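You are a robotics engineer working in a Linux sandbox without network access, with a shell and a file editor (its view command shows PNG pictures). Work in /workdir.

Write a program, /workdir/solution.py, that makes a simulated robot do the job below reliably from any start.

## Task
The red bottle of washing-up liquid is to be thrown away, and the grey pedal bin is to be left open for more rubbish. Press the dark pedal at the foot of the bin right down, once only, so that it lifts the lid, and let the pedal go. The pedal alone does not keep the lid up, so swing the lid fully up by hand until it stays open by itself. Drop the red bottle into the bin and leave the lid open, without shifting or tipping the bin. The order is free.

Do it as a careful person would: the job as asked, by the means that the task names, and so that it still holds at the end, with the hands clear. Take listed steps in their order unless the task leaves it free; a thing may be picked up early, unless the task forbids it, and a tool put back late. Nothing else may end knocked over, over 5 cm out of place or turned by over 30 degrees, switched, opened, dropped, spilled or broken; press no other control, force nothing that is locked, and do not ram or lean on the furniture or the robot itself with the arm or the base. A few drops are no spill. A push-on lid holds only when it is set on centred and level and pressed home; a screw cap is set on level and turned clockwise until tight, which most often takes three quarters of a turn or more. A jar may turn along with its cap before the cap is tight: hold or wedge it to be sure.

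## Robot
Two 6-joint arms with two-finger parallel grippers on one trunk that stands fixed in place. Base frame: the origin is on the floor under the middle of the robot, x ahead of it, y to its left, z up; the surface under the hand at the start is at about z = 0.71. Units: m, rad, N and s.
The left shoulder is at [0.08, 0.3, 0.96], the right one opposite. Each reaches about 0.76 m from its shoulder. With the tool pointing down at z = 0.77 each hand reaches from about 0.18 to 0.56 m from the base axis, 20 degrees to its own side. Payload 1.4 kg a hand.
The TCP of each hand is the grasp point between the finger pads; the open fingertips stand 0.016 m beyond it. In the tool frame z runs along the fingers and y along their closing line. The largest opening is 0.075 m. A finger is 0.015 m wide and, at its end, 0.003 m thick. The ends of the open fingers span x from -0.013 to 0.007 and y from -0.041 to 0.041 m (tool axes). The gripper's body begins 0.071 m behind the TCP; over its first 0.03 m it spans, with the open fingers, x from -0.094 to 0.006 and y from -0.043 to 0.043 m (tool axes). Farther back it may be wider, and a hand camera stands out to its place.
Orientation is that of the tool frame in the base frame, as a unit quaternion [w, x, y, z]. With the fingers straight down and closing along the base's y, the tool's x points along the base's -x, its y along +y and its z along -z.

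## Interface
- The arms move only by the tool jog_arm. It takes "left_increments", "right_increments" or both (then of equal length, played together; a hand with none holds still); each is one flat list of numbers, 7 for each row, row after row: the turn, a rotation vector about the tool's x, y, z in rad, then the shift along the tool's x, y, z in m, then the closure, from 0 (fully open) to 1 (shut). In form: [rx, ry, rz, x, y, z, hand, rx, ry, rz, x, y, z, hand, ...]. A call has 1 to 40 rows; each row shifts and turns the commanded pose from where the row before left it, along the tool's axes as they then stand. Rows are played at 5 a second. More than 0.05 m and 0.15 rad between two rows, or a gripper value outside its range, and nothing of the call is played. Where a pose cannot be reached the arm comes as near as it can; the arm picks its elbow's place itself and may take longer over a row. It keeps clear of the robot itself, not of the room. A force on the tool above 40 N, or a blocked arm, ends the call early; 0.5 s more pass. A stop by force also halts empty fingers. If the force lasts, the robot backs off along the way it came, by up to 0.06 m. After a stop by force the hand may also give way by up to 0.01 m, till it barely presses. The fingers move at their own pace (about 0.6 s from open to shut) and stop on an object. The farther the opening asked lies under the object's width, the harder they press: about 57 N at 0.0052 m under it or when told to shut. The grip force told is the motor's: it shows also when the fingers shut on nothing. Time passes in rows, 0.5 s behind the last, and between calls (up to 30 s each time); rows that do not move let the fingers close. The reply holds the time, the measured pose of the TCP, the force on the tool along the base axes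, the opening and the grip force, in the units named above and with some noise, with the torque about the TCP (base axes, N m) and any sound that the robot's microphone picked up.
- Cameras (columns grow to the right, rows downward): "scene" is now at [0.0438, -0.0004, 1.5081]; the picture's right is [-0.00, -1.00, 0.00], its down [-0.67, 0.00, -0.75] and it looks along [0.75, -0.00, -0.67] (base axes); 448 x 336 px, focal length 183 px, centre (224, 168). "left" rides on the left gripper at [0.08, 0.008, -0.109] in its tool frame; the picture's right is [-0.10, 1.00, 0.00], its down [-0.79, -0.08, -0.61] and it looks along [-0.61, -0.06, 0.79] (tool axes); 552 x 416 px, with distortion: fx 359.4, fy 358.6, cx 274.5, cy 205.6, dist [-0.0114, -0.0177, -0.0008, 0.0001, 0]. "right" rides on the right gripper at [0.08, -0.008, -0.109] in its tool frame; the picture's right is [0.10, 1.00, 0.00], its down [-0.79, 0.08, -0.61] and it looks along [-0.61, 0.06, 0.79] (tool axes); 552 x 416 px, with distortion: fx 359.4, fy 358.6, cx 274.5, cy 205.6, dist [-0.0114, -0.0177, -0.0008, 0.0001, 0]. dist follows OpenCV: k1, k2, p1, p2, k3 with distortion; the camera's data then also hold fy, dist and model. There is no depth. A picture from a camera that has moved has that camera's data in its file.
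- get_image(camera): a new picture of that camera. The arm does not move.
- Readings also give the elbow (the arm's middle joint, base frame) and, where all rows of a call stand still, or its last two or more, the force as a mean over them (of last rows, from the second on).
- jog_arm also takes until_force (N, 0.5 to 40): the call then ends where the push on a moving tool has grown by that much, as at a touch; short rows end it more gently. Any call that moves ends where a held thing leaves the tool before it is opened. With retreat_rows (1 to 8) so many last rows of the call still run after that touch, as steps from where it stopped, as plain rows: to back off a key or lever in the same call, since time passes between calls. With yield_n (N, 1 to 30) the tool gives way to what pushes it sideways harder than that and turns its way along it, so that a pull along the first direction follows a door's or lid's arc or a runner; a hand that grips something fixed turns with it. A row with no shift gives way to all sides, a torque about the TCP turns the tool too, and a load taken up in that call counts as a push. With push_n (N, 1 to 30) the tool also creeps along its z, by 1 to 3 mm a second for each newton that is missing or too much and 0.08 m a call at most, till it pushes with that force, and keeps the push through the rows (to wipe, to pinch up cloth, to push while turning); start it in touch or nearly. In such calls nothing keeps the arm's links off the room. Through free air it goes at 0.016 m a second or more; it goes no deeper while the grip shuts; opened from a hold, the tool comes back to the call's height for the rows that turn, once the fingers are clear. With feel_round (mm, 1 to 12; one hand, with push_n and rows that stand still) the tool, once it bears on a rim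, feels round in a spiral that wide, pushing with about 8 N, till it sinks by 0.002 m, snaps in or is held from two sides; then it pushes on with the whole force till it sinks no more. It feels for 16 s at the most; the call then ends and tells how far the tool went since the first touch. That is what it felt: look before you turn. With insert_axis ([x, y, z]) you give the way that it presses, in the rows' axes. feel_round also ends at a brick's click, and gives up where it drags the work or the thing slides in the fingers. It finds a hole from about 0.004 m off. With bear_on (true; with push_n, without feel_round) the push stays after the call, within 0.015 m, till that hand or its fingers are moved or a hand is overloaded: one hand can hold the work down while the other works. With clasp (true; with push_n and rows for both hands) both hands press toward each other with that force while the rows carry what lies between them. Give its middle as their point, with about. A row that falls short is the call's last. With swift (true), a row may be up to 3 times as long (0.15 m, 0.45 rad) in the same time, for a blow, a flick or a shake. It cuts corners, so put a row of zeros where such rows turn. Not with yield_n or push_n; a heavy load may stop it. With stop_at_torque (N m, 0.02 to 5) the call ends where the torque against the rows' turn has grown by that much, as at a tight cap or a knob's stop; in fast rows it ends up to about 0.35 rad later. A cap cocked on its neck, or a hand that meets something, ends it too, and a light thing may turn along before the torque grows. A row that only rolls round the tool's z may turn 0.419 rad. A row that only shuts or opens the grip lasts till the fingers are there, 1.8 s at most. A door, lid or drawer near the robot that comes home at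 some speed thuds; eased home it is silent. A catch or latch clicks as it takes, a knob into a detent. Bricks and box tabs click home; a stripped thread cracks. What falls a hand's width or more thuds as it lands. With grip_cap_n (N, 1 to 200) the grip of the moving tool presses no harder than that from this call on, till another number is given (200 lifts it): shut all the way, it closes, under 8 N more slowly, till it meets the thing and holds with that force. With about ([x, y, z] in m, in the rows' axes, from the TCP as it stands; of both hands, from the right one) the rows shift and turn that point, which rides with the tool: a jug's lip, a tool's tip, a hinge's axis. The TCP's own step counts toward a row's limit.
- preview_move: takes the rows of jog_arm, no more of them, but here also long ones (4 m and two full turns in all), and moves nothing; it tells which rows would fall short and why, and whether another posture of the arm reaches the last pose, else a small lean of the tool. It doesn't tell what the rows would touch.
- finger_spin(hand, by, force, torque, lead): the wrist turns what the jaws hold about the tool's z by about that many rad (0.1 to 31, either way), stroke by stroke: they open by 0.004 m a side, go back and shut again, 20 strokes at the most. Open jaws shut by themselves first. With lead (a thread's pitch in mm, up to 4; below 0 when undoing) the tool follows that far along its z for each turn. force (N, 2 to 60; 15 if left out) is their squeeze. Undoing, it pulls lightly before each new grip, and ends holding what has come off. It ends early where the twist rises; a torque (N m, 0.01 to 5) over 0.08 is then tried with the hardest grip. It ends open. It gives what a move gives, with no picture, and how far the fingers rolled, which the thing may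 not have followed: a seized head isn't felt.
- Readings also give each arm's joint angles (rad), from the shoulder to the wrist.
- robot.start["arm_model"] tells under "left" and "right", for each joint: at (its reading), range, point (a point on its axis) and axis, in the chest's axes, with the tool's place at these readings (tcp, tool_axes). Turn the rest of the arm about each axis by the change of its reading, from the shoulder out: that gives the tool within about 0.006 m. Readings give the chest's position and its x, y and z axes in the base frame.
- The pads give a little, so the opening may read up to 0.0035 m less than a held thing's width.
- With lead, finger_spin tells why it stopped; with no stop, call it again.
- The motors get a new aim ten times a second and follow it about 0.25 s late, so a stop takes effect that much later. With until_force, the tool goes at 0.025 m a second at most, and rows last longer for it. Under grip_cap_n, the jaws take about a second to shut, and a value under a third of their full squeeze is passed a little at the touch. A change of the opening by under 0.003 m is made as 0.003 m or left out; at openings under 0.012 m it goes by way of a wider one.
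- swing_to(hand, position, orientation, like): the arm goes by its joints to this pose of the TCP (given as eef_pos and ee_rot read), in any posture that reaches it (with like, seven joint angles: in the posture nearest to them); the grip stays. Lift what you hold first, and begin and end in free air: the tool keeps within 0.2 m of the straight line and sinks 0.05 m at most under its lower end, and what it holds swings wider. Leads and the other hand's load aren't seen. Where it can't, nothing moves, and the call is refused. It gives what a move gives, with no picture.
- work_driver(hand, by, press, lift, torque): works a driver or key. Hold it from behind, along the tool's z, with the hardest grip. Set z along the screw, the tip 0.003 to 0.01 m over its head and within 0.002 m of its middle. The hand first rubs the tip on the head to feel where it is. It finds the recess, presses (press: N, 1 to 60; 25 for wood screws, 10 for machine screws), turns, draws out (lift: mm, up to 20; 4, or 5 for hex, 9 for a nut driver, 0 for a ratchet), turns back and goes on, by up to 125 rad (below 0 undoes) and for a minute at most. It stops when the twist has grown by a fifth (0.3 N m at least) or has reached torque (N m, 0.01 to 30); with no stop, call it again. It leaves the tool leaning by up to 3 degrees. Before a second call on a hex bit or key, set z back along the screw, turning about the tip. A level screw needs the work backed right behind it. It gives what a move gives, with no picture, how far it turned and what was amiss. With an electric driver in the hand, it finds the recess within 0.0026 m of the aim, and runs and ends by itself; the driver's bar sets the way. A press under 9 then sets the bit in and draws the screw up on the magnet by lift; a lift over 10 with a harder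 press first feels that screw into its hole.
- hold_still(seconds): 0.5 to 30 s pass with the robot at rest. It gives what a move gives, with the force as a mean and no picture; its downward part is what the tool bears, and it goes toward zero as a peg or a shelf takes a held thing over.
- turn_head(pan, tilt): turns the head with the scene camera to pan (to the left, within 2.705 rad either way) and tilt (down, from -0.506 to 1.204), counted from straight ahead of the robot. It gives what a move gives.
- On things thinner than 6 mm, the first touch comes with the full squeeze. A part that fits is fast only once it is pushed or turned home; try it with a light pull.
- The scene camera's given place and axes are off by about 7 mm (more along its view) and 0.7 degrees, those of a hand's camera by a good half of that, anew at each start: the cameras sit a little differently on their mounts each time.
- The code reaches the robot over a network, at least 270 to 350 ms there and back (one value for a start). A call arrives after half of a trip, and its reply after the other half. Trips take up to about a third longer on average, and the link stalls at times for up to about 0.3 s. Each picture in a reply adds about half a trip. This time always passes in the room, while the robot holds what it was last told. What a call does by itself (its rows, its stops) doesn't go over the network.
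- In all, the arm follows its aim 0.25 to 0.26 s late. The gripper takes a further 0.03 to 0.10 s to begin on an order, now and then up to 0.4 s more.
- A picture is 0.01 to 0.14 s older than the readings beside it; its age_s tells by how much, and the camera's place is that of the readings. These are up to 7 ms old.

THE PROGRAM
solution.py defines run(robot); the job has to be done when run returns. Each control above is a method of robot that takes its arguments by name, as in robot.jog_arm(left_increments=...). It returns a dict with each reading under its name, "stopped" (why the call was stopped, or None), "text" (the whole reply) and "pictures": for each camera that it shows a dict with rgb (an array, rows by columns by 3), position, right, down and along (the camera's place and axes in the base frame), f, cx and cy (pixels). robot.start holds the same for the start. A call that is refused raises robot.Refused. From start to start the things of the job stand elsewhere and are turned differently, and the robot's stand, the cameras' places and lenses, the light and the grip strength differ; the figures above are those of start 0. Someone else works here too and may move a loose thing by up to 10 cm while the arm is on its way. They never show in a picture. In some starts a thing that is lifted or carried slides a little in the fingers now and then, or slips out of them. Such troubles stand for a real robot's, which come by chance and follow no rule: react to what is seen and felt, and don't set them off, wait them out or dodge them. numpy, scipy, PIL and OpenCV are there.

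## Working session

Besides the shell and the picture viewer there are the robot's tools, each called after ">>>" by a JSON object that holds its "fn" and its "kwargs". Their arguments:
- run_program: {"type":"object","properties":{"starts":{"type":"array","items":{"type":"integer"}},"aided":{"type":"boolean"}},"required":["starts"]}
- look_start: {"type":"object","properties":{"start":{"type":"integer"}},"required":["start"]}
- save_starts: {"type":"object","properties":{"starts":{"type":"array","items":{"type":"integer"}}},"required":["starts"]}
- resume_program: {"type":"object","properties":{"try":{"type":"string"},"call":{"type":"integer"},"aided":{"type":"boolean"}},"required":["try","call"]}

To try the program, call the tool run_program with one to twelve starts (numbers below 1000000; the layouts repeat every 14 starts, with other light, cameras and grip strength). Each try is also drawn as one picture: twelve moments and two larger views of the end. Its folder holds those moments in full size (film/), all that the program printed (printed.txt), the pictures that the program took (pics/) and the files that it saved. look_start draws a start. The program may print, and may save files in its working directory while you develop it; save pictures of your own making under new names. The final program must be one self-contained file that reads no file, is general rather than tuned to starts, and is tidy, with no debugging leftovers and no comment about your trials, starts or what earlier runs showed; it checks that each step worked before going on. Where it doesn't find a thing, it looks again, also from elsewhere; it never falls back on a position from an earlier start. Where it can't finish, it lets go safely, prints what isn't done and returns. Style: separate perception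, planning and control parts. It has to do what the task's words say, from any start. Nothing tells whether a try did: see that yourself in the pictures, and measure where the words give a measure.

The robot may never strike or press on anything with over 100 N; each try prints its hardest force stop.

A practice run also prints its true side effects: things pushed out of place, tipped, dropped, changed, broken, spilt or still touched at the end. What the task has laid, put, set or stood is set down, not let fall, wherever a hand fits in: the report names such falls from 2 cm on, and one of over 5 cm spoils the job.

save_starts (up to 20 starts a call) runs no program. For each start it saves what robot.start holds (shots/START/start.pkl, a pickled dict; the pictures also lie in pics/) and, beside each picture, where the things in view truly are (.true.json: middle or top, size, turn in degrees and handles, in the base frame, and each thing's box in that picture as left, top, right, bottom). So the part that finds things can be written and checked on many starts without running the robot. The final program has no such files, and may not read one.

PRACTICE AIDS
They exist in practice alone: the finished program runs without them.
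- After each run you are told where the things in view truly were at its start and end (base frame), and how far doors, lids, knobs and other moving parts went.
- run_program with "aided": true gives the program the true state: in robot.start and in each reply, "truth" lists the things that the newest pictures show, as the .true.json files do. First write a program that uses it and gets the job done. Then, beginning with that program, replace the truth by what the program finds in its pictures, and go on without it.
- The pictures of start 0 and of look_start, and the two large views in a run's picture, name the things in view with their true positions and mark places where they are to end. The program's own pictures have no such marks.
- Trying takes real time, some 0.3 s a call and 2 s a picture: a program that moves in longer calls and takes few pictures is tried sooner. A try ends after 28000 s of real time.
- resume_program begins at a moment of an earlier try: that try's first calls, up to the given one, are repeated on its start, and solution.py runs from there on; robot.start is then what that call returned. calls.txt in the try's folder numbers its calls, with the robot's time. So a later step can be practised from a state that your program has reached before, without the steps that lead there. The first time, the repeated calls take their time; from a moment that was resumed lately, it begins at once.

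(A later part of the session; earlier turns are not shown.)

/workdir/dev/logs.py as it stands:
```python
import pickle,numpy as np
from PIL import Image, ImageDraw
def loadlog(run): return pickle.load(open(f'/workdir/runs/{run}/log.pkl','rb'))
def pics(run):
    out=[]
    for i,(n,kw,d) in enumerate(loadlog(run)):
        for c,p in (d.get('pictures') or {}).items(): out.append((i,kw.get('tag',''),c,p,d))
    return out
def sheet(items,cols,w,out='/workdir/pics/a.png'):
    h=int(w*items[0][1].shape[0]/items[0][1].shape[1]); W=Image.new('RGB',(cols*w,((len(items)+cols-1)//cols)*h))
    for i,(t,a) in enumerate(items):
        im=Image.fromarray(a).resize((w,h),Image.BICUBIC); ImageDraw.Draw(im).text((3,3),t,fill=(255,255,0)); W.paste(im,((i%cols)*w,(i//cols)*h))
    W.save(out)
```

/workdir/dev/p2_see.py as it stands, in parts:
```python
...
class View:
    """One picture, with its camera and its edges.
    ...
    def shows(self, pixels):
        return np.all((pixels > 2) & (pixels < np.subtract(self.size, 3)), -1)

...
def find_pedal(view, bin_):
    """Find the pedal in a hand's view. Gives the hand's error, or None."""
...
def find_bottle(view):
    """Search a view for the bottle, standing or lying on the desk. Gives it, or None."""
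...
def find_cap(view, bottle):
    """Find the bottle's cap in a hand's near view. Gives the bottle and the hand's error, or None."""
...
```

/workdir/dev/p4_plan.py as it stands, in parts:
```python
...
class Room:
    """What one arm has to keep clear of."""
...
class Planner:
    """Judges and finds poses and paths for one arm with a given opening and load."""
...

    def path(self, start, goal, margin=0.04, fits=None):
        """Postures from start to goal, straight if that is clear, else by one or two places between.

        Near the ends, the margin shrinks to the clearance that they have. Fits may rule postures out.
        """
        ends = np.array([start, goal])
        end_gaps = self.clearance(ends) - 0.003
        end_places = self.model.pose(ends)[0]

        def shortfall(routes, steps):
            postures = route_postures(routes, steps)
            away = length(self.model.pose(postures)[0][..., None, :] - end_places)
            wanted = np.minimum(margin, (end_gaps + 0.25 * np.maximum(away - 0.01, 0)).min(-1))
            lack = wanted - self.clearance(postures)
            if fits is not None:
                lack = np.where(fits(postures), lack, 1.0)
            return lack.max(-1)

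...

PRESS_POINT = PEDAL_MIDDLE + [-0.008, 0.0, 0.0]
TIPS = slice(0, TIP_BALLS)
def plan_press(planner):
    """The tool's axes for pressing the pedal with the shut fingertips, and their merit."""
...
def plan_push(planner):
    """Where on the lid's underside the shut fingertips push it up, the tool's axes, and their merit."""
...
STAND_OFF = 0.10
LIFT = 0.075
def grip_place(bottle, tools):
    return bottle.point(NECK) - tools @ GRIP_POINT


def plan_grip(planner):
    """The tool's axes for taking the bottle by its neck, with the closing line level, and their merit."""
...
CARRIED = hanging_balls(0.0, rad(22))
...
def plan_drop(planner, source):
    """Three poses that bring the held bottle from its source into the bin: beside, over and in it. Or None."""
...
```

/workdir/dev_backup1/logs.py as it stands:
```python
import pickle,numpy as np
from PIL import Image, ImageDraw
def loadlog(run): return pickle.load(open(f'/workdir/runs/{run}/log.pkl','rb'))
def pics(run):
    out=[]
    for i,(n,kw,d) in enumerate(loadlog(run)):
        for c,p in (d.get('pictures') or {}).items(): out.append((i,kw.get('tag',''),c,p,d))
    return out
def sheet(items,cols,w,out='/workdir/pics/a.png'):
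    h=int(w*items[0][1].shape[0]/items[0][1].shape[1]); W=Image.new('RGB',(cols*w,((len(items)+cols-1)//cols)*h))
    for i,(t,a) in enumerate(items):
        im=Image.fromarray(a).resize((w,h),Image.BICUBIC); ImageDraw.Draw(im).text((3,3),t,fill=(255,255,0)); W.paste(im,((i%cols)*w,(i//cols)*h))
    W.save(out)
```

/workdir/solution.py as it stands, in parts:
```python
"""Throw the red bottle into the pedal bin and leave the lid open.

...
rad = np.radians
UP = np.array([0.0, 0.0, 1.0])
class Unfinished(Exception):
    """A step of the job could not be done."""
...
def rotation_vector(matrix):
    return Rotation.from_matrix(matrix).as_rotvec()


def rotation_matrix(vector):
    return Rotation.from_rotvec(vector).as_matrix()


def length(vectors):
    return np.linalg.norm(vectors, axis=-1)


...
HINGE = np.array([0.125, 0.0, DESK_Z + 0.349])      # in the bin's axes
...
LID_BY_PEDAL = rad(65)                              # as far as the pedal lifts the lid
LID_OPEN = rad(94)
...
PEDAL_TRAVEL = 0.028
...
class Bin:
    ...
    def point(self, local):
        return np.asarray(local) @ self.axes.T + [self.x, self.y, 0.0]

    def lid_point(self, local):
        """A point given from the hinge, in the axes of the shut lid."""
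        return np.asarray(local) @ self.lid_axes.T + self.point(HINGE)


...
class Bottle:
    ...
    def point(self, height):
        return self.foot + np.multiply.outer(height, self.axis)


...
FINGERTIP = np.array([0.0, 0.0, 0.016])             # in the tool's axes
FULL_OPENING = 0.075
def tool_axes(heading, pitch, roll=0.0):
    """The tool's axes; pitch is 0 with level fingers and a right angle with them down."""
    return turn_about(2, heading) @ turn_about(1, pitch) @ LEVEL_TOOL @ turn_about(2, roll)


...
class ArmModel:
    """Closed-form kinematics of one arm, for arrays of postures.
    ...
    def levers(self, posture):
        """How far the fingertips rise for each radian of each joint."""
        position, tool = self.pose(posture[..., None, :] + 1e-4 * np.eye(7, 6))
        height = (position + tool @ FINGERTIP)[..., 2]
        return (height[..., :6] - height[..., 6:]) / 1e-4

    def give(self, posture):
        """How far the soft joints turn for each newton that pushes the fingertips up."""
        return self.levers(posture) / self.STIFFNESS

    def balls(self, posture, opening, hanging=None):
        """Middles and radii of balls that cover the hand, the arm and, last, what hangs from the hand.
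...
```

```bash
cd /workdir; cat > dev/p5_ctl.py <<'E'
# ----------------------------------------------------------------- control

OPEN, SHUT = 0.0, 1.0


class Head:
    """Looks with the head's camera."""
    GLANCES = ((0.0, 0.0), (0.25, 0.0), (-0.25, 0.0), (0.0, 0.2), (0.0, -0.2))

    def __init__(self, robot):
        self.robot = robot
        self.home = np.array(robot.start["head pan, tilt"])
        self.glance = self.GLANCES[0]
        self.error = None

    def look(self, glance=GLANCES[0]):
        if glance != self.glance:
            pan, tilt = map(float, self.home + glance)
            self.robot.turn_head(pan=pan, tilt=tilt)
            self.glance = glance
        return View(self.robot.get_image(camera="scene")["pictures"]["scene"], self.error)

    def search(self, find, *clues):
        """What find makes of the view, or None. Where it finds nothing, the head turns and looks again."""
        for glance in self.GLANCES:
            found = find(self.look(glance), *clues)
            if found is not None:
                return found
        return None


class Arm:
    """Moves one arm.

    The goal is the posture that the arm is to take. Its joints truly lie an offset from their readings,
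    which the hand's camera shows. They are soft, too, so the aim that the robot is given lies beyond the
    goal: by what they give under the load, and by a trim learnt from the readings.
    """
    ROW_SHIFT, ROW_TURN, MOST_ROWS = 0.04, 0.13, 40
    WRIST = np.array([0.0, 0.0, -0.2])              # in the tool's axes

    def __init__(self, robot, side):
        self.robot, self.side = robot, side
        self.model = ArmModel(robot.start, side)
        self.reading = robot.start
        self.closure = OPEN
        self.offset = np.zeros(6)
        self.start_afresh(load=0.0)

    def start_afresh(self, load):
        """Take the present posture as the goal. The load is the upward force on the fingertips."""
        self.goal, self.load, self.trim = self.posture, load, np.zeros(6)
        self.aim = self.model.pose(self.goal - self.offset - load * self.model.give(self.goal))

    @property
    def read_pose(self):
        w, x, y, z = self.reading[f"{self.side}_ee_rot"]
        return np.array(self.reading[f"{self.side}_eef_pos"]), Rotation.from_quat([x, y, z, w]).as_matrix()

    @property
    def posture(self):
        return self.model.posture(*self.read_pose)[0] + self.offset

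    @property
    def pose(self):
        return self.model.pose(self.posture)

    @property
    def tip(self):
        position, tool = self.pose
        return position + tool @ FINGERTIP

    @property
    def miss(self):
        """The way from where the hand is to where it is to be."""
        return self.model.pose(self.goal)[0] - self.pose[0]

    @property
    def opening(self):
        return self.reading[f"{self.side}_width"]

    def look(self):
        (read_position, read_tool), (position, tool) = self.read_pose, self.pose
        wrist = read_position + read_tool @ self.WRIST
        error = np.append(position + tool @ self.WRIST - wrist, rotation_vector(tool @ read_tool.T))
        return View(self.robot.get_image(camera=self.side)["pictures"][self.side], error, wrist)

    def correct(self, error):
        """Take in the hand's error, as found in its last view."""
        read_position, read_tool = self.read_pose
        tool = rotation_matrix(error[3:]) @ read_tool
        position = read_position + error[:3] + (read_tool - tool) @ self.WRIST
        change = self.model.posture(position, tool)[0] - self.posture
        self.offset, self.goal = self.offset + change, self.goal + change

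    def play(self, rows):
        flat = [float(value) for row in rows for value in (*row, self.closure)]
        self.reading = self.robot.jog_arm(**{f"{self.side}_increments": flat})
        show(self, 'play')
        reason = self.reading["stopped"]
        if reason:
            self.wait(1.0)
            self.start_afresh(self.load)
            raise Unfinished(f"the {self.side} arm was stopped: {reason}")

    def wait(self, seconds):
        self.reading = self.robot.hold_still(seconds=seconds)

    def grip(self, closure):
        self.closure = closure
        self.play(np.zeros((1, 6)))

    def lead(self, positions, tools, pace):
        """Lead the aim through these poses, easing in and out."""
        positions = np.vstack([self.aim[0], positions])
        turns = Rotation.from_matrix(np.concatenate([[self.aim[1]], tools]))
        costs = np.maximum(length(np.diff(positions, axis=0)) / self.ROW_SHIFT,
                           (turns[:-1].inv() * turns[1:]).magnitude() / self.ROW_TURN) / pace
        marks = np.concatenate([[0.0], np.cumsum(costs + 1e-6)])
        rows_in_all = np.pi / 2 * marks[-1]
        calls = int(np.ceil(rows_in_all / self.MOST_ROWS))
        count = max(int(np.ceil(rows_in_all / calls)), 2)
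        eased = (1 - np.cos(np.pi * np.arange(1, count + 1) / count)) / 2
        for call in range(calls):
            at = np.minimum((call + eased) / calls, 1.0) * marks[-1]
            places = np.column_stack([np.interp(at, marks, column) for column in positions.T])
            rows = []
            for place, tool in zip(places, Slerp(marks, turns)(at).as_matrix()):
                position, axes = self.aim
                rows.append([*rotation_vector(axes.T @ tool), *((place - position) @ axes)])
                self.aim = place, tool
            self.play(rows)

    def follow(self, postures, pace=1.0, load=None):
        """Lead the goal through these postures, while the load changes evenly to a new one."""
        loads = np.linspace(self.load, self.load if load is None else load, len(postures) + 1)[1:]
        aims = postures - self.offset + self.trim - loads[:, None] * self.model.give(postures)
        self.goal, self.load = postures[-1], loads[-1]
        self.lead(*self.model.pose(aims), pace)

    def move(self, position, tool=None, pace=1.0, load=None):
        """Lead the goal along a straight line."""
        start, axes = self.model.pose(self.goal)
        turn = np.zeros(3) if tool is None else rotation_vector(axes.T @ tool)
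        shares = np.linspace(0.05, 1.0, 20)[:, None]
        postures, spare = self.model.posture(start + shares * (position - start), axes @ rotation_matrix(shares * turn))
        if spare[-1] < 0 or spare.min() < -0.1:
            raise Unfinished(f"the {self.side} arm does not reach so far")
        self.follow(postures, pace, load)

    def shift(self, step, pace=1.0, load=None):
        self.move(self.model.pose(self.goal)[0] + step, pace=pace, load=load)

    def learn(self):
        """In free air: from the next move on, make up for what the joints now lag behind the goal."""
        self.trim = np.clip(self.trim + self.goal - self.posture, -0.06, 0.06)

    def forget(self):
        """Drop the trim, which holds only near where it was learnt."""
        self.trim = np.zeros(6)

    def weigh(self):
        """In free air: from the next move on, make up for the weight that the hand's sag shows."""
        self.load -= self.miss[2] / (self.model.levers(self.goal) @ self.model.give(self.goal))

    def settle(self, within, tries=4):
        """In free air: bring the hand close to its goal."""
        for _ in range(tries):
            if length(self.miss) < within:
                break
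            self.learn()
            self.follow(self.goal[None], pace=0.3)


E
cat > dev/p6_job.py <<'E'
class Job:
    """The steps of the job, each with its check, and what is known of the things."""
    TRIES = 4
    MOST_PRESS = 32.0
    BOTTLE_WEIGHT = 5.5
    BESIDE_LID = LID_BY_PEDAL - rad(17)             # where the pushing hand waits, as an angle of the lid

    def __init__(self, robot):
        self.head = Head(robot)
        self.arms = Arm(robot, "left"), Arm(robot, "right")
        self.bin = self.bottle = None
        self.to_do = ["press the pedal", "swing the lid up", "drop the bottle into the bin"]

    def do(self):
        for arm in self.arms:
            arm.closure = SHUT
            arm.move(*rest_pose(arm.model))
        self.survey()
        pusher, presser = sorted(self.arms, key=lambda arm: length(self.bin.point(HINGE) - arm.model.base))
        self.attempt(self.press_pedal, presser)
        self.to_do.pop(0)
        self.swing_lid(pusher)
        self.withdraw(pusher)
        self.release_pedal(presser)
        self.withdraw(presser)
        self.check_lid_open()
        self.to_do.pop(0)
        self.throw_away()
        self.to_do[:] = ["leave the lid open"]
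        self.check_lid_open()
        self.to_do.pop(0)

    # Getting about

    def planner(self, arm, hanging=None):
        other, = (each for each in self.arms if each is not arm)
        room = Room(self.bin, self.bottle, other.model.balls(other.posture, other.opening))
        return Planner(arm.model, room, arm.opening, hanging)

    def travel(self, arm, position, tool, hanging=None):
        goal, spare = arm.model.posture(position, tool)
        path = self.planner(arm, hanging).path(arm.goal, goal) if spare > 0 else None
        if path is None:
            raise Unfinished(f"there is no clear way for the {arm.side} arm")
        arm.forget()
        arm.follow(path[1:], pace=1.0 if hanging is None else 0.6)

    def withdraw(self, arm):
        self.bottle = find_bottle(self.head.look()) or self.bottle
        self.travel(arm, *rest_pose(arm.model))

    def attempt(self, step, arm):
        return step(arm)

    # Looking

    def survey(self):
        found = self.head.search(find_bin, 0.0, 0.0)
        if found is None:
            raise Unfinished("the bin is not to be seen")
        self.bin, self.head.error = found
        self.bottle = self.head.search(find_bottle)

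    def measure_lid(self):
        angle = self.head.search(find_lid, self.bin)
        if angle is None:
            raise Unfinished("the lid is not to be seen")
        self.bin = replace(self.bin, lid=angle)
        return angle

    def check_lid_open(self):
        if self.measure_lid() < LID_OPEN - rad(6):
            raise Unfinished("the lid does not stay open")

    # The pedal and the lid

    def press_pedal(self, arm):
        tool, merit = plan_press(self.planner(arm))
        touch = self.bin.point(PRESS_POINT) - tool @ FINGERTIP
        for back in (0.1, 0.13, 0.08):
            self.travel(arm, touch - back * tool[:, 2], tool)
            error = find_pedal(arm.look(), self.bin)
            if error is not None:
                break
        else:
            raise Unfinished("the pedal is not to be seen")
        arm.correct(error)
        for rise in (0.045, 0.03, 0.015):
            arm.move(touch + rise * UP, tool, pace=0.3)
            arm.learn()

        load, stalls = 0.0, 0
        while load < self.MOST_PRESS:
            height = arm.pose[0][2]
            arm.move(np.append(touch[:2], height - 0.004), pace=0.15, load=load)
            stalled = height - arm.pose[0][2] < 0.002
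            load, stalls = load + 1.5 * stalled, (stalls + 1) * stalled
            if stalls == 3:
                if self.measure_lid() > LID_BY_PEDAL - rad(4):
                    return
                if self.bin.lid < rad(5) and height < touch[2] - 0.8 * PEDAL_TRAVEL:
                    raise Unfinished("the fingers missed the pedal")
                stalls = 0
        raise Unfinished("the pedal does not go down")

    def swing_lid(self, arm):
        spot, tool, merit = plan_push(self.planner(arm))

        def at(angle):
            return replace(self.bin, lid=angle).lid_point(spot) - tool @ FINGERTIP

        self.travel(arm, at(self.BESIDE_LID), tool)
        reach = LID_OPEN - rad(11)
        for _ in range(6):
            before = self.bin.lid
            arm.move(at(reach - rad(8)), pace=0.4)
            arm.move(at(reach), pace=0.15)
            arm.move(at(self.BESIDE_LID), pace=0.3)
            lack = LID_OPEN - self.measure_lid()
            if lack < rad(2) or lack < rad(5) and self.bin.lid < before + rad(0.5):
                return
            reach += min(lack - rad(1), rad(13))
        raise Unfinished("the lid does not swing up")

    def release_pedal(self, arm):
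        arm.forget()
        arm.shift(0.08 * UP, load=0.0)

    # The bottle

    def throw_away(self):
        self.bottle = self.head.search(find_bottle)
        arm = max(self.arms, key=lambda arm: plan_grip(replace(self.planner(arm), opening=FULL_OPENING))[1])
        arm.grip(OPEN)
        tool, merit = plan_grip(self.planner(arm))
        self.travel(arm, grip_place(self.bottle, tool) - STAND_OFF * tool[:, 2] - 0.015 * UP, tool)
        for back in (0.06, 0.03, 0.0, 0.0):
            found = find_cap(arm.look(), self.bottle)
            if found is None:
                raise Unfinished("the bottle's cap is not to be seen")
            self.bottle, error = found
            arm.correct(error)
            arm.learn()
            arm.move(grip_place(self.bottle, tool) - back * tool[:, 2], tool, pace=0.4)
        arm.settle(0.002)
        arm.grip(SHUT)
        source, self.bottle = self.bottle.collar, None
        arm.shift(0.0 * UP, pace=0.3, load=-self.BOTTLE_WEIGHT)
        for _ in range(3):
            arm.shift(LIFT / 3 * UP, pace=0.3)
            arm.weigh()
        beside, over, inside = plan_drop(self.planner(arm), source)
        self.travel(arm, *beside, hanging=CARRIED)
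        arm.settle(0.006)
        arm.move(*over, pace=0.5)
        arm.settle(0.006)
        arm.move(*inside, pace=0.4)
        arm.settle(0.006)
        arm.grip(OPEN)
        arm.wait(1.0)
        arm.start_afresh(0.0)
        self.withdraw(arm)


def run(robot):
    job = Job(robot)
    try:
        job.do()
    except (Unfinished, robot.Refused) as trouble:
        print(f"Not done: {', '.join(job.to_do)} ({trouble}).")
    else:
        print("The bottle is in the bin and the lid stands open.")
E
python3 - <<'E'
p='/workdir/dev/p4_plan.py'; s=open(p).read()
s=s.replace('''    def path(self, start, goal, margin=0.04, fits=None):
        """Postures from start to goal, straight if that is clear, else by one or two places between.

        Near the ends, the margin shrinks to the clearance that they have. Fits may rule postures out.
        """''','''    def path(self, start, goal, margin=0.04):
        """Postures from start to goal, straight if that is clear, else by one or two places between. Or None.

        Near the ends, the margin shrinks to the clearance that they have. A hand with a load stays level.
        """''')
s=s.replace('''            away = length(self.model.pose(postures)[0][..., None, :] - end_places)
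''','''            places, tools = self.model.pose(postures)
            away = length(places[..., None, :] - end_places)
''')
s=s.replace('''            if fits is not None:
                lack = np.where(fits(postures), lack, 1.0)
''','''            if self.hanging is not None:
                lack = np.maximum(lack, np.abs(tools[..., 2, 1]) - 0.15)
''')
s=s.replace('''PRESS_POINT = PEDAL''','''def rest_pose(model):
    """Where a hand waits, clear of the desk and of the head's view."""
    return np.array([0.27, np.copysign(0.33, model.base[1]), 0.98]), tool_axes(0.0, rad(80))


PRESS_POINT = PEDAL''')
open(p,'w').write(s)
E
cat > dev/dbg.py <<'E'


np.set_printoptions(precision=3, suppress=True, linewidth=200)
DETAIL=open('detail.txt','w')
import pickle,sys,traceback
def truth(d,name):
    for x in d.get('truth') or []:
        if x['name']==name: return x
def where():
    f=sys._getframe(2); out=[]
    while f:
        if type(f.f_locals.get('self')).__name__=='Job': out.append(f.f_code.co_name)
        f=f.f_back
    return '<'.join(out[:2])
def show(arm,tag):
    d=arm.reading; p,R=arm.pose
    a=truth(d,'pedal'); b=truth(d,'pedal bin lid'); c=truth(d,'pedal bin'); w=truth(d,'washing-up liquid')
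    mm=lambda v: ','.join(str(int(round(1000*x))) for x in v)
    print(len(LOG)-1,where(),arm.side[0],d['t'],mm(p),'miss',mm(arm.miss),'off',mm(p-arm.read_pose[0]),f'L{arm.load:.1f}','F',','.join(str(round(x)) for x in d[arm.side+'_ft_force']),'w',mm([arm.opening]),d['stopped'] or '',
          *(('|',a and a['now'],b and b['now'],c and (mm(c['centre'][:2]),c['yaw'],c['tilt']),w and (mm(w['centre']),w['tilt'])) if d.get('truth') else ()),d.get('heard',''),file=DETAIL,flush=True)
def note(tag,fit):
    if fit is None: print('   ',tag,None,file=DETAIL,flush=True); return
    f=fit.figures.copy()
    if tag in('bin','lid','pedal'): f[2:]*=57.3
    else: f[3:]*=57.3
    print('   ',len(LOG)-1,tag,f,round(fit.score),fit.matched.round(2),(fit.error*np.repeat([1e3,57.3],3)).round(1),file=DETAIL,flush=True)
LOG=[]
class Logged:
    """dev wrapper: keeps every reply for offline work"""
    def __init__(s,robot):
        s._r=robot; s.start=robot.start; s.Refused=robot.Refused; LOG.append(('start',{},robot.start))
    def __getattr__(s,name):
        f=getattr(s._r,name)
        def call(**kw):
            d=f(**kw); LOG.append((name,dict(kw,tag=where()),d)); return d
        return call
plain_run=run
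def run(robot):
    try: plain_run(Logged(robot))
    finally: pickle.dump(LOG,open('log.pkl','wb'))
E
cat > dev/mk.sh <<'E'
#!/bin/bash
cd /workdir/dev; cat p[0-6]*.py dbg.py $1 > ../solution.py; python3 -m py_compile ../solution.py
E
dev/mk.sh; python3 -m pyflakes solution.py 2>/dev/null; wc solution.py
```

```text
 1127  5968 51553 solution.py
```

>>> {"fn": "run_program", "kwargs": {"starts": [23,20,22], "aided": true}}

```text
start 23: the program ran to its end; ended at 160 s after 76 calls; force stops 0; side effects: none; picture: runs/009_start23/film.png
truly, at the start (base frame, m): pedal middle [0.4, -0.1, 0.749], turned to -0.0 degrees (shut 0.0, open 6.0); pedal bin lid middle [0.549, -0.1, 1.073], turned to -0.0 degrees (shut 0.0, open 94.0); washing-up liquid middle [0.436, 0.21, 0.822], turned 50.0 degrees; pedal bin middle [0.55, -0.1, 0.882], turned -90.0 degrees; black tin lid middle [0.558, -0.385, 0.727], turned -90.0 degrees; black polish tin middle [0.558, -0.385, 0.719], turned -90.0 degrees; nail brush middle [0.56, -0.495, 0.727], turned -102.0 degrees; right desk drawer middle [0.411, -0.49, 0.615], slid to 0.0 (shut 0.0, open 0.26); sticker middle [0.712, -0.23, 0.71], turned -80.0 degrees; sponge middle [0.558, -0.615, 0.726]; left desk drawer middle [0.411, 0.01, 0.615], slid to 0.0 (shut 0.0, open 0.26); right trainer middle [0.762, 0.139, 0.758], turned -29.0 degrees; yellow toothbrush middle [0.757, -0.114, 0.718], turned 20.0 degrees
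truly, at the end (base frame, m): pedal middle [0.4, -0.1, 0.749], turned to -0.0 degrees (shut 0.0, open 6.0); pedal bin lid middle [0.698, -0.1, 1.184], turned to 94.0 degrees (shut 0.0, open 94.0); pedal bin middle [0.55, -0.1, 0.882], turned -90.0 degrees; black tin lid middle [0.558, -0.385, 0.727], turned -90.0 degrees; black polish tin middle [0.558, -0.385, 0.719], turned -90.0 degrees; nail brush middle [0.56, -0.495, 0.727], turned -102.0 degrees; right desk drawer middle [0.411, -0.49, 0.615], slid to 0.0 (shut 0.0, open 0.26)
truly, parts that move: pedal turns from 0 (shut) to 6 (open) degrees: -0 at the start, -0 to 6.5 on the way, -0 at the end; pedal bin lid turns from 0 (shut) to 94 (open) degrees: -0 at the start, -0 to 94 on the way, 94 at the end; right desk drawer slides from 0 (shut) to 260 (open) mm: 0 at the start, 0 to 0 on the way, 0 at the end; left desk drawer slides from 0 (shut) to 260 (open) mm: 0 at the start, 0 to 0 on the way, 0 at the end
The bottle is in the bin and the lid stands open.

start 20: the program ran to its end; ended at 160 s after 72 calls; force stops 0; side effects: none; picture: runs/009_start20/film.png
truly, at the start (base frame, m): pedal middle [0.495, -0.071, 0.749], turned to -0.0 degrees (shut 0.0, open 6.0); pedal bin lid middle [0.6, -0.176, 1.073], turned to -0.0 degrees (shut 0.0, open 94.0); washing-up liquid middle [0.7, 0.02, 0.822], turned 104.0 degrees; pedal bin middle [0.601, -0.177, 0.882], turned -135.0 degrees; black tin lid middle [0.405, -0.384, 0.727], turned -135.0 degrees; black polish tin middle [0.405, -0.384, 0.719], turned -135.0 degrees; nail brush middle [0.329, -0.463, 0.727], turned -147.0 degrees; right desk drawer middle [0.227, -0.355, 0.615], slid to 0.0 (shut 0.0, open 0.26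); sponge middle [0.243, -0.547, 0.726]; sticker middle [0.624, -0.383, 0.71], turned -125.0 degrees; soap dish middle [0.151, -0.646, 0.722], turned -135.0 degrees; left desk drawer middle [0.581, -0.001, 0.615], slid to 0.0 (shut 0.0, open 0.26)
truly, at the end (base frame, m): pedal middle [0.495, -0.071, 0.749], turned to -0.0 degrees (shut 0.0, open 6.0); pedal bin lid middle [0.706, -0.281, 1.184], turned to 94.0 degrees (shut 0.0, open 94.0); washing-up liquid middle [0.6, -0.181, 0.759], turned 49.0 degrees; pedal bin middle [0.601, -0.177, 0.882], turned -135.0 degrees; nail brush middle [0.329, -0.463, 0.727], turned -147.0 degrees; black tin lid middle [0.405, -0.384, 0.727], turned -135.0 degrees; black polish tin middle [0.405, -0.384, 0.719], turned -135.0 degrees; sponge middle [0.243, -0.547, 0.726]; right desk drawer middle [0.227, -0.355, 0.615], slid to 0.0 (shut 0.0, open 0.26); bar of soap middle [0.151, -0.646, 0.734], turned -135.0 degrees; soap dish middle [0.151, -0.646, 0.722], turned -135.0 degrees; sticker middle [0.624, -0.383, 0.71], turned -125.0 degrees
truly, parts that move: pedal turns from 0 (shut) to 6 (open) degrees: -0 at the start, -0 to 6.5 on the way, -0 at the end; pedal bin lid turns from 0 (shut) to 94 (open) degrees: -0 at the start, -0 to 94 on the way, 94 at the end; right desk drawer slides from 0 (shut) to 260 (open) mm: 0 at the start, 0 to 0 on the way, 0 at the end; left desk drawer slides from 0 (shut) to 260 (open) mm: 0 at the start, 0 to 0 on the way, 0 at the end
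The bottle is in the bin and the lid stands open.

start 22: the program ran to its end; ended at 160 s after 73 calls; force stops 0; side effects: none; picture: runs/009_start22/film.png
truly, at the start (base frame, m): pedal middle [0.4, -0.1, 0.749], turned to -0.0 degrees (shut 0.0, open 6.0); pedal bin lid middle [0.549, -0.1, 1.073], turned to -0.0 degrees (shut 0.0, open 94.0); washing-up liquid middle [0.526, 0.187, 0.822], turned 154.0 degrees; pedal bin middle [0.55, -0.1, 0.882], turned -90.0 degrees; black tin lid middle [0.558, -0.385, 0.727], turned -90.0 degrees; black polish tin middle [0.558, -0.385, 0.719], turned -90.0 degrees; nail brush middle [0.56, -0.495, 0.727], turned -102.0 degrees; right desk drawer middle [0.411, -0.49, 0.615], slid to 0.0 (shut 0.0, open 0.26); sticker middle [0.712, -0.23, 0.71], turned -80.0 degrees; sponge middle [0.558, -0.615, 0.726]; left desk drawer middle [0.411, 0.01, 0.615], slid to 0.0 (shut 0.0, open 0.26); right trainer middle [0.762, 0.139, 0.758], turned -29.0 degrees
truly, at the end (base frame, m): pedal middle [0.4, -0.1, 0.749], turned to -0.0 degrees (shut 0.0, open 6.0); pedal bin lid middle [0.698, -0.1, 1.184], turned to 94.0 degrees (shut 0.0, open 94.0); pedal bin middle [0.55, -0.1, 0.882], turned -90.0 degrees; black tin lid middle [0.558, -0.385, 0.727], turned -90.0 degrees; black polish tin middle [0.558, -0.385, 0.719], turned -90.0 degrees; nail brush middle [0.56, -0.495, 0.727], turned -102.0 degrees; right desk drawer middle [0.411, -0.49, 0.615], slid to 0.0 (shut 0.0, open 0.26)
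truly, parts that move: pedal turns from 0 (shut) to 6 (open) degrees: -0 at the start, -0 to 6.5 on the way, -0 at the end; pedal bin lid turns from 0 (shut) to 94 (open) degrees: -0 at the start, -0 to 94 on the way, 94 at the end; right desk drawer slides from 0 (shut) to 260 (open) mm: 0 at the start, 0 to 0 on the way, 0 at the end; left desk drawer slides from 0 (shut) to 260 (open) mm: 0 at the start, 0 to 0 on the way, 0 at the end
The bottle is in the bin and the lid stands open.
```

```bash
cd /workdir; cut -c1-210 runs/009_start23/detail.txt
```

```text
1 do l 2.1 273,330,980 miss -3,-1,0 off 0,0,0 L0.0 F 5,0,1 w 0  | -0.0 -0.0 ('550,-100', -90.0, 0) ('436,210,822', 0) 
2 do r 4.3 273,-330,980 miss -3,0,0 off 0,0,0 L0.0 F 4,0,2 w 0  | -0.0 -0.0 ('550,-100', -90.0, 0) ('436,210,822', 0) 
    3 bin [ 0.555 -0.09   0.199] 182 [0.54 0.87 0.71 0.83 0.88 0.85] [-0.  -0.  -2.  -0.2  0.1 -0. ]
    4 bottle [  0.436   0.218   0.912 -38.937  -0.257] 44 [0.68 0.83 0.76 0.76] [-0.  -0.  -1.9 -0.2  0.1 -0. ]
5 travel<press_pedal l 13.3 345,-44,850 miss -1,-5,-2 off 0,0,0 L0.0 F -2,5,0 w 0  | -0.0 -0.0 ('550,-100', -90.0, 0) ('436,210,822', 0) 
    6 pedal [ 0.555 -0.09   0.889] 94 [0.57 0.77 0.84] [11.6  8.5  6.5  3.3  3.2  2.4]
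7 press_pedal<attempt l 18.4 389,-81,814 miss 0,-4,-2 off 8,23,-4 L0.0 F -2,3,1 w 0  | -0.0 -0.0 ('550,-100', -90.0, 0) ('436,210,822', 0) 
8 press_pedal<attempt l 19.8 392,-89,800 miss -3,4,-4 off 8,22,-4 L0.0 F 0,0,2 w 0  | -0.0 -0.0 ('550,-100', -90.0, 0) ('436,210,822', 0) 
9 press_pedal<attempt l 21.3 389,-85,782 miss 0,0,0 off 8,22,-4 L0.0 F -2,2,3 w 0  | -0.0 -0.0 ('550,-100', -90.0, 0) ('436,210,822', 0) 
10 press_pedal<attempt l 22.6 389,-85,777 miss 0,1,0 off 8,22,-4 L0.0 F 1,-2,1 w 0  | -0.0 -0.0 ('550,-100', -90.0, 0) ('436,210,822', 0) 
11 press_pedal<attempt l 23.8 389,-85,776 miss 1,0,-2 off 8,22,-4 L0.0 F -1,1,3 w 0  | 0.0 -0.0 ('550,-100', -90.0, 0) ('436,210,822', 0) 
12 press_pedal<attempt l 25.5 389,-85,775 miss 0,0,-3 off 8,22,-4 L1.5 F -2,2,6 w 0  | 0.0 -0.0 ('550,-100', -90.0, 0) ('436,210,822', 0) 
13 press_pedal<attempt l 27.1 388,-85,775 miss 2,0,-4 off 8,22,-4 L3.0 F -2,3,7 w 0  | 0.0 -0.0 ('550,-100', -90.0, 0) ('436,210,822', 0) 
    14 lid [ 0.555 -0.09   0.619  0.065] 149 [0.87 0.82 0.86 0.67 0.31] [ 0.1  0.  -1.9 -0.2  0.1 -0. ]
15 press_pedal<attempt l 29.2 387,-85,774 miss 2,0,-3 off 8,22,-4 L4.5 F -2,1,10 w 0  | 0.0 -0.0 ('550,-100', -90.0, 0) ('436,210,822', 0) 
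16 press_pedal<attempt l 30.8 387,-85,773 miss 2,0,-4 off 8,22,-4 L6.0 F -3,3,12 w 0  | 0.0 -0.0 ('550,-100', -90.0, 0) ('436,210,822', 0) 
17 press_pedal<attempt l 32.2 387,-85,773 miss 2,0,-3 off 8,22,-4 L7.5 F -2,3,12 w 0  | 0.0 0.0 ('550,-100', -90.0, 0) ('436,210,822', 0) 
    18 lid [ 0.555 -0.09   0.594  0.149] 147 [0.87 0.81 0.84 0.67 0.28] [ 0.1  0.  -2.  -0.2  0.1  0. ]
19 press_pedal<attempt l 34.5 387,-85,772 miss 3,0,-3 off 8,22,-4 L9.0 F -5,5,14 w 0  | 0.1 1.1 ('550,-100', -90.0, 0) ('436,210,822', 0) 
20 press_pedal<attempt l 36.2 386,-85,771 miss 3,0,-3 off 8,22,-4 L10.5 F -3,3,15 w 0  | 0.3 2.7 ('550,-100', -90.0, 0) ('436,210,822', 0) 
21 press_pedal<attempt l 37.6 385,-85,768 miss 4,0,-1 off 8,22,-4 L12.0 F -1,1,15 w 0  | 0.8 8.7 ('550,-100', -90.0, 0) ('436,210,822', 0) 
22 press_pedal<attempt l 38.9 385,-84,765 miss 4,0,-1 off 8,22,-4 L12.0 F -2,1,14 w 0  | 1.5 16.1 ('550,-100', -90.0, 0) ('436,210,822', 0) 
23 press_pedal<attempt l 40.1 385,-85,760 miss 4,0,1 off 9,22,-4 L12.0 F -1,2,14 w 0  | 2.7 28.1 ('550,-100', -90.0, 0) ('436,210,822', 0) 
24 press_pedal<attempt l 41.4 385,-85,752 miss 4,0,3 off 9,22,-4 L12.0 F -1,2,12 w 0  | 4.3 44.9 ('550,-100', -90.0, 0) ('436,210,822', 0) click
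25 press_pedal<attempt l 42.6 386,-84,742 miss 3,0,6 off 9,22,-5 L12.0 F 0,-1,12 w 0  | 6.5 68.2 ('550,-100', -90.0, 0) ('436,210,822', 0) 
26 press_pedal<attempt l 44.1 386,-85,742 miss 3,0,-4 off 9,22,-5 L12.0 F -3,3,17 w 0  | 6.5 68.2 ('550,-100', -90.0, 0) ('436,210,822', 0) 
27 press_pedal<attempt l 45.5 386,-85,741 miss 4,0,-3 off 9,22,-5 L13.5 F -4,3,18 w 0  | 6.5 68.2 ('550,-100', -90.0, 0) ('436,210,822', 0) 
28 press_pedal<attempt l 47.0 385,-85,740 miss 5,0,-3 off 9,22,-5 L15.0 F -3,4,21 w 0  | 6.5 68.2 ('550,-100', -90.0, 0) ('436,210,822', 0) 
    29 lid [ 0.555 -0.09   0.378 68.25 ] 213 [0.85 0.81 0.84 0.74 0.49] [ 0.1 -0.  -1.8 -0.2  0.1 -0. ]
30 travel<swing_lid r 53.2 529,-94,1216 miss 2,2,2 off 0,0,0 L0.0 F -4,-3,-2 w 0  | 6.5 68.2 ('550,-100', -90.0, 0) ('436,210,822', 0) 
31 swing_lid<do r 55.9 605,-91,1258 miss 3,0,1 off 0,0,0 L0.0 F -6,-3,-4 w 0  | 6.5 77.5 ('550,-100', -90.0, 0) ('436,210,822', 0) 
32 swing_lid<do r 58.3 633,-90,1268 miss 4,0,-3 off 0,0,0 L0.0 F -7,-3,-5 w 0  | 6.5 86.3 ('550,-100', -90.0, 0) ('436,210,822', 0) 
33 swing_lid<do r 62.4 534,-90,1214 miss -3,-1,4 off 0,0,0 L0.0 F 4,2,1 w 0  | 6.5 86.4 ('550,-100', -90.0, 0) ('436,210,822', 0) 
    34 lid [ 0.555 -0.09   0.669 86.684] 163 [0.73 0.81 0.51 0.69 0.48] [-0.   0.1 -1.8 -0.2  0.1  0. ]
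35 swing_lid<do r 66.2 627,-91,1268 miss 4,0,-5 off 0,0,0 L0.0 F -6,-3,-4 w 0  | 6.5 86.4 ('550,-100', -90.0, 0) ('436,210,822', 0) 
36 swing_lid<do r 68.6 656,-91,1272 miss 4,0,-5 off 0,0,0 L0.0 F -7,-2,-4 w 0  | 6.5 94.0 ('550,-100', -90.0, 0) ('436,210,822', 0) 
37 swing_lid<do r 73.2 534,-89,1214 miss -3,-2,4 off 0,0,0 L0.0 F 5,3,1 w 0  | 6.5 94.0 ('550,-100', -90.0, 0) ('436,210,822', 0) 
    38 lid [ 0.555 -0.09   0.485 94.484] 163 [0.72 0.77 0.54 0.68 0.46] [-0.   0.1 -1.9 -0.2  0.1  0. ]
    39 bottle [ 0.437  0.217  0.912 28.781 -0.974] 17 [0.64 0.86 0.23 0.31] [-0.  -0.  -1.9 -0.2  0.1 -0. ]
40 travel<withdraw r 80.8 270,-330,979 miss 0,0,1 off 0,0,0 L0.0 F -1,1,-1 w 0  | 6.5 94.0 ('550,-100', -90.0, 0) ('436,210,822', 0) 
41 release_pedal<do l 83.2 387,-83,808 miss 3,-2,9 off 8,23,-4 L0.0 F 0,0,-2 w 0  | -0.0 94.0 ('550,-100', -90.0, 0) ('436,210,822', 0) 
    bottle None
43 travel<withdraw l 90.1 273,329,980 miss -3,1,0 off -20,5,6 L0.0 F 3,-1,1 w 0  | -0.0 94.0 ('550,-100', -90.0, 0) None 
    44 lid [ 0.555 -0.09   0.523 94.703] 232 [0.9  0.77 0.83 0.8  0.61] [ 0.1  0.1 -1.8 -0.2  0.1  0. ]
    45 bottle [  0.436   0.218   0.912 140.853   0.139] 44 [0.72 0.84 0.77 0.75] [-0.  -0.  -1.9 -0.2  0.1 -0. ]
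46 throw_away<do r 94.0 270,-330,979 miss 0,-1,1 off 0,0,0 L0.0 F 0,2,-1 w 75  | -0.0 94.0 ('550,-100', -90.0, 0) ('436,210,822', 0) 
47 travel<throw_away r 99.3 460,-22,1224 miss -80,163,-319 off 0,0,0 L0.0 F 0,-1,0 w 75  | -0.0 94.0 ('550,-100', -90.0, 0) ('436,210,822', 0) 
48 travel<throw_away r 104.4 383,143,911 miss -3,-1,-6 off 0,0,0 L0.0 F 0,-1,2 w 75  | -0.0 94.0 ('550,-100', -90.0, 0) ('436,210,822', 0) 
    49 cap [  0.43    0.214   0.912 142.216   0.083] 70 [0.79 0.59 0.76] [  4.2   2.6 -13.8  -3.1   1.3  -0.9]
50 throw_away<do r 107.8 396,166,910 miss 1,3,3 off 7,-1,-26 L0.0 F -1,-4,1 w 75  | -0.0 94.0 ('550,-100', -90.0, 0) ('436,210,822', 0) 
    51 cap [  0.434   0.22    0.912 146.923   0.019] 64 [0.75 0.59 0.73] [  1.6  -0.6 -13.7  -4.3   1.7  -0.9]
52 throw_away<do r 111.2 418,199,910 miss 1,-1,-2 off 3,-5,-31 L0.0 F -3,-4,1 w 75  | -0.0 94.0 ('550,-100', -90.0, 0) ('436,210,822', 0) 
    53 cap [  0.433   0.218   0.912 140.766   0.122] 71 [0.68 0.62 0.67] [  2.3   0.3 -13.3  -4.1   2.5  -0.8]
54 throw_away<do r 114.5 434,221,903 miss 1,0,0 off 3,-4,-31 L0.0 F -6,-6,2 w 75  | -0.0 94.0 ('550,-100', -90.0, 0) ('436,210,822', 0) 
    55 cap [  0.432   0.216   0.912 139.542  -0.051] 85 [0.72 0.75 0.58] [ 2.8  1.2 -7.8 -5.6  2.6 -0.7]
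56 throw_away<do r 117.5 436,221,904 miss -2,-3,-2 off 4,-3,-29 L0.0 F -1,0,3 w 75  | -0.0 94.0 ('550,-100', -90.0, 0) ('436,210,822', 0) 
57 throw_away<do r 118.7 434,217,897 miss 1,1,5 off 4,-3,-29 L0.0 F -1,-2,0 w 75  | -0.0 94.0 ('550,-100', -90.0, 0) ('436,210,822', 0) 
58 throw_away<do r 119.9 433,217,898 miss 1,1,4 off 4,-3,-29 L0.0 F 0,-1,1 w 75  | -0.0 94.0 ('550,-100', -90.0, 0) ('436,210,822', 0) 
59 throw_away<do r 121.1 434,218,899 miss 0,1,3 off 4,-3,-29 L0.0 F -1,-1,0 w 75  | -0.0 94.0 ('550,-100', -90.0, 0) ('436,210,822', 0) 
60 throw_away<do r 122.4 434,218,900 miss 1,0,3 off 4,-3,-29 L0.0 F -1,-1,-1 w 75  | -0.0 94.0 ('550,-100', -90.0, 0) ('436,210,822', 0) 
61 throw_away<do r 123.8 433,218,900 miss 1,0,3 off 4,-3,-29 L0.0 F 0,0,0 w 29  | -0.0 94.0 ('550,-100', -90.0, 0) ('436,210,823', 0) 
62 throw_away<do r 126.7 434,219,904 miss 0,0,-2 off 4,-2,-29 L-5.5 F 0,2,-5 w 29  | -0.0 94.0 ('550,-100', -90.0, 0) ('436,211,823', 1) 
63 throw_away<do r 128.3 435,219,926 miss -1,-1,2 off 4,-2,-28 L-5.5 F 0,-1,-8 w 29  | -0.0 94.0 ('550,-100', -90.0, 0) ('437,211,844', 1) 
64 throw_away<do r 129.9 435,220,952 miss -1,-1,1 off 4,-2,-28 L-5.6 F 4,4,-10 w 29  | -0.0 94.0 ('550,-100', -90.0, 0) ('438,213,869', 1) 
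65 throw_away<do r 131.5 435,220,977 miss -1,-1,0 off 4,-2,-28 L-5.7 F 0,-1,-8 w 29  | -0.0 94.0 ('550,-100', -90.0, 0) ('438,213,894', 1) 
66 travel<throw_away r 137.4 403,100,1311 miss -2,-6,1 off 4,-3,-26 L-5.7 F -2,-2,-12 w 29  | -0.0 94.0 ('550,-100', -90.0, 0) ('406,104,1230', 3) 
67 throw_away<do r 138.7 399,93,1318 miss 2,1,-6 off 4,-2,-26 L-5.7 F 5,6,3 w 29  | -0.0 94.0 ('550,-100', -90.0, 0) ('402,97,1237', 4) 
68 throw_away<do r 140.0 398,91,1315 miss 3,3,-3 off 3,-3,-26 L-5.7 F -5,-6,-16 w 29  | -0.0 94.0 ('550,-100', -90.0, 0) ('400,94,1235', 3) 
69 throw_away<do r 144.5 522,-105,1317 miss 5,4,-5 off 2,-4,-25 L-5.7 F -4,-1,-11 w 29  | -0.0 94.0 ('550,-100', -90.0, 0) ('526,-100,1239', 3) 
70 throw_away<do r 145.8 525,-104,1316 miss 3,2,-4 off 2,-4,-25 L-5.7 F 2,1,0 w 29  | -0.0 94.0 ('550,-100', -90.0, 0) ('529,-99,1237', 3) 
71 throw_away<do r 150.2 542,-97,1145 miss -5,0,-3 off -1,-5,-22 L-5.7 F 3,1,-2 w 29  | -0.0 94.0 ('550,-100', -90.0, 0) ('530,-100,1066', 9) 
72 throw_away<do r 151.6 546,-95,1183 miss -9,-3,-41 off 2,-4,-23 L-5.7 F 0,1,-2 w 75  | -0.0 94.0 ('550,-100', -90.0, 0) ('524,-100,849', 8) thud
    bottle None
75 travel<withdraw r 159.2 280,-328,981 miss -10,-2,-1 off -17,-1,3 L0.0 F 1,0,2 w 75  | -0.0 94.0 ('550,-100', -90.0, 0) ('510,-106,847', 0) 
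    76 lid [ 0.555 -0.09   0.52  94.75 ] 232 [0.9  0.77 0.83 0.81 0.6 ] [ 0.1  0.1 -1.8 -0.2  0.1  0. ]
```

View /workdir/runs/009_start23/film.png

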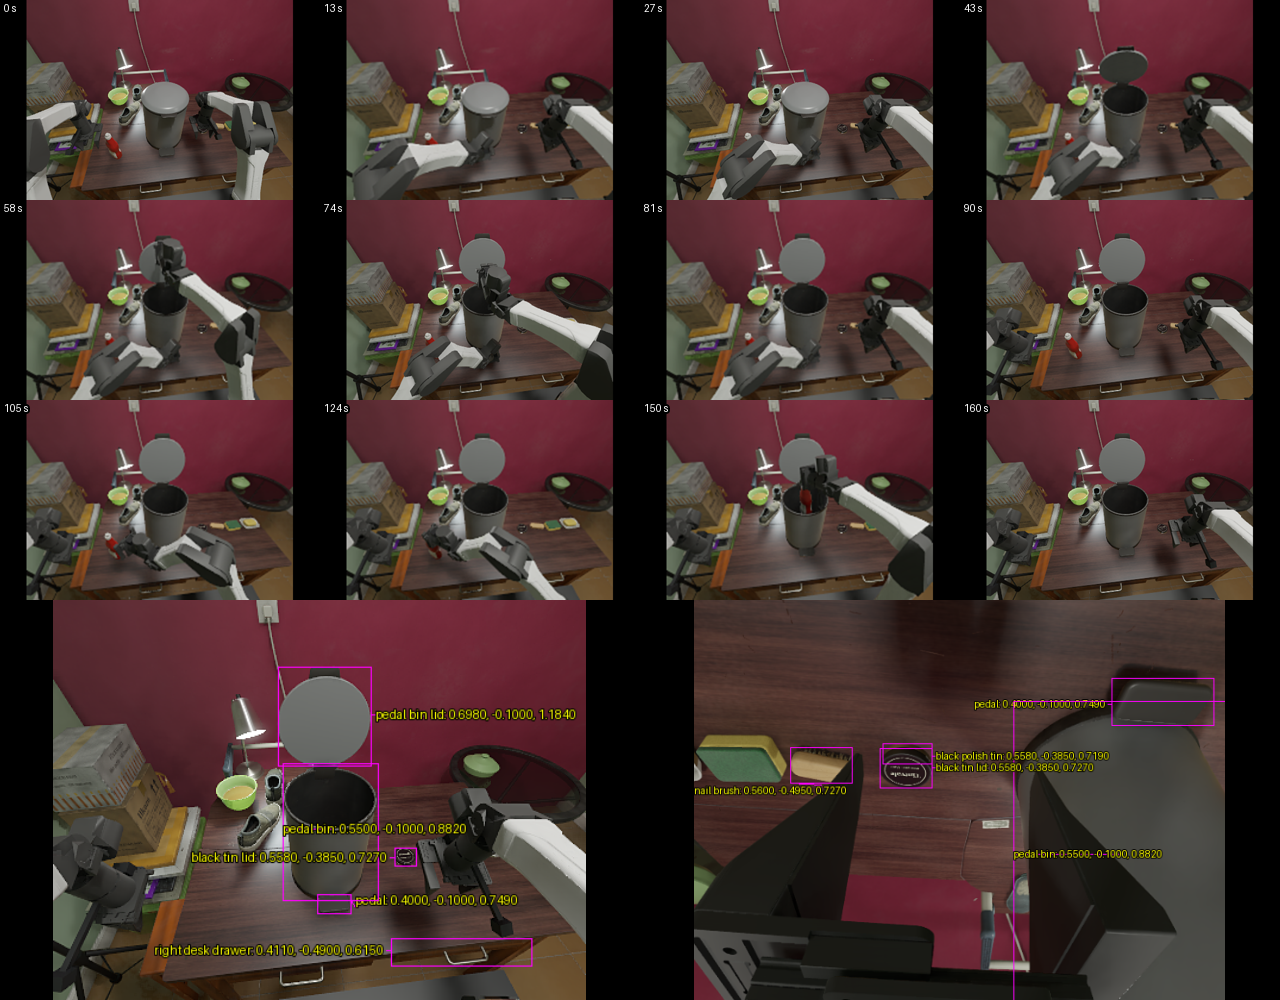

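```bash
cd /workdir; grep -E 'pedal \[|cap \[|lid \[' runs/009_start2[02]/detail.txt | cut -c1-190; python3 - <<'E'
import sys,pickle; sys.path.insert(0,'dev')
from logs import *
l=loadlog('009_start23'); print(l[0][2]['arm_model']['left']['range']); print(l[24][2].get('heard'), l[23][2].get('heard','none'))
items=[]
for r in ('009_start23','009_start20','009_start22'):
    P=[(f'{r} {i} {t}',p['rgb']) for i,t,c,p,d in pics(r) if c!='scene' and i>0]
    items+=[P[0],P[1],P[-1]]
sheet(items,3,480)
E
```

```text
runs/009_start20/detail.txt:    6 pedal [  0.602  -0.174 -45.516] 72 [0.59 0.6  0.77] [ 0.9 -3.6  6.3  1.4 -2.6 -0.8]
runs/009_start20/detail.txt:    15 lid [  0.602  -0.174 -45.632   0.086] 132 [0.81 0.59 0.86 0.76 0.64] [ 0.  -0.   0.3  0.1 -0.2  0. ]
runs/009_start20/detail.txt:    19 lid [  0.602  -0.174 -45.474  -0.028] 134 [0.81 0.6  0.89 0.77 0.64] [-0.1  0.   0.3  0.1 -0.2  0. ]
runs/009_start20/detail.txt:    30 lid [  0.602  -0.175 -44.397  68.422] 172 [0.82 0.67 0.75 0.77 0.78] [-0.1  0.2  0.8  0.1 -0.2  0. ]
runs/009_start20/detail.txt:    35 lid [  0.602  -0.174 -44.82   81.014] 121 [0.68 0.76 0.37 0.63 0.76] [-0.   0.1  0.2  0.1 -0.2  0. ]
runs/009_start20/detail.txt:    39 lid [  0.602  -0.174 -44.95   94.285] 126 [0.75 0.73 0.37 0.62 0.73] [-0.1  0.1 -0.2  0.1 -0.2  0. ]
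runs/009_start20/detail.txt:    45 lid [  0.602  -0.174 -44.505  94.954] 176 [0.85 0.72 0.79 0.73 0.65] [ 0.   0.1  0.4  0.1 -0.2  0. ]
runs/009_start20/detail.txt:    49 cap [ 0.706  0.021  0.912 10.497  0.365] 59 [0.83 0.65 0.72] [-2.9 -1.4  8.4  1.3 -2.9 -0.2]
runs/009_start20/detail.txt:    51 cap [ 0.708  0.02   0.912 13.762  0.424] 73 [0.8  0.72 0.75] [-3.6 -1.7  7.8  1.2 -2.6 -0.4]
runs/009_start20/detail.txt:    53 cap [0.709 0.02  0.912 8.1   0.561] 86 [0.86 0.67 0.72] [-3.8 -2.   5.8  1.2 -2.7 -0.5]
runs/009_start20/detail.txt:    55 cap [ 0.71   0.02   0.912 10.171  1.037] 109 [0.88 0.8  0.73] [-3.6 -2.6 -0.4  0.1 -4.3 -0.6]
runs/009_start20/detail.txt:    72 lid [  0.602  -0.174 -44.572  95.016] 176 [0.85 0.7  0.78 0.75 0.65] [ 0.1 -0.   0.3  0.1 -0.2 -0. ]
runs/009_start22/detail.txt:    6 pedal [ 0.559 -0.108 -0.021] 91 [0.39 0.95 0.56] [ 5.3 -4.6 -1.8 -2.4 -2.8 -2.8]
runs/009_start22/detail.txt:    8 pedal [ 0.56  -0.108 -1.196] 94 [0.53 0.96 0.86] [-17.7  -2.3  13.6  -2.9  -3.2   0.7]
runs/009_start22/detail.txt:    15 lid [ 0.559 -0.108 -0.232  0.355] 132 [0.86 0.63 0.85 0.6  0.31] [ 0.4 -0.1  8.3  0.1 -0.4 -0. ]
runs/009_start22/detail.txt:    19 lid [ 0.559 -0.108 -0.228  0.307] 131 [0.87 0.63 0.86 0.61 0.28] [ 0.3 -0.   8.3  0.1 -0.4 -0. ]
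runs/009_start22/detail.txt:    30 lid [ 0.559 -0.108 -0.199 68.292] 185 [0.84 0.79 0.82 0.67 0.3 ] [ 0.1 -0.1  8.6  0.1 -0.4 -0. ]
runs/009_start22/detail.txt:    35 lid [ 0.56  -0.108  0.049 86.113] 134 [0.71 0.83 0.5  0.57 0.29] [ 0.1  0.   8.3  0.1 -0.4  0. ]
runs/009_start22/detail.txt:    39 lid [ 0.56  -0.108 -0.125 94.391] 141 [0.72 0.74 0.52 0.61 0.31] [-0.   0.1  8.4  0.1 -0.4  0. ]
runs/009_start22/detail.txt:    45 lid [ 0.56  -0.108 -0.226 94.503] 216 [0.89 0.76 0.82 0.79 0.61] [ 0.1 -0.1  8.3  0.1 -0.4 -0. ]
runs/009_start22/detail.txt:    49 cap [ 0.526  0.177  0.912 78.725  1.069] 69 [0.79 0.53 0.79] [ 4.6  0.7 -9.6 -0.6  0.3 -1.7]
runs/009_start22/detail.txt:    51 cap [ 0.528  0.183  0.912 84.331  1.234] 71 [0.75 0.56 0.82] [  3.1  -2.6 -12.9  -0.6   0.3  -2.2]
runs/009_start22/detail.txt:    53 cap [ 0.528  0.182  0.912 84.959  1.215] 84 [0.76 0.58 0.78] [  3.9  -2.7 -12.6  -0.2   0.3  -2.3]
runs/009_start22/detail.txt:    55 cap [ 0.527  0.182  0.912 74.021  0.193] 92 [0.69 0.69 0.68] [ 4.4 -3.  -1.4 -2.6  2.5 -2.2]
runs/009_start22/detail.txt:    73 lid [ 0.56  -0.108 -0.219 94.618] 216 [0.89 0.76 0.83 0.79 0.6 ] [ 0.  -0.   8.4  0.1 -0.4 -0. ]
[[-2.58309, 3.01942], [-1.53589, 2.05949], [0.0, 0.0], [0.03491, 3.05433], [-1.53589, 1.53589], [0.03491, 3.10669], [-2.05949, 2.05949]]
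click none
```

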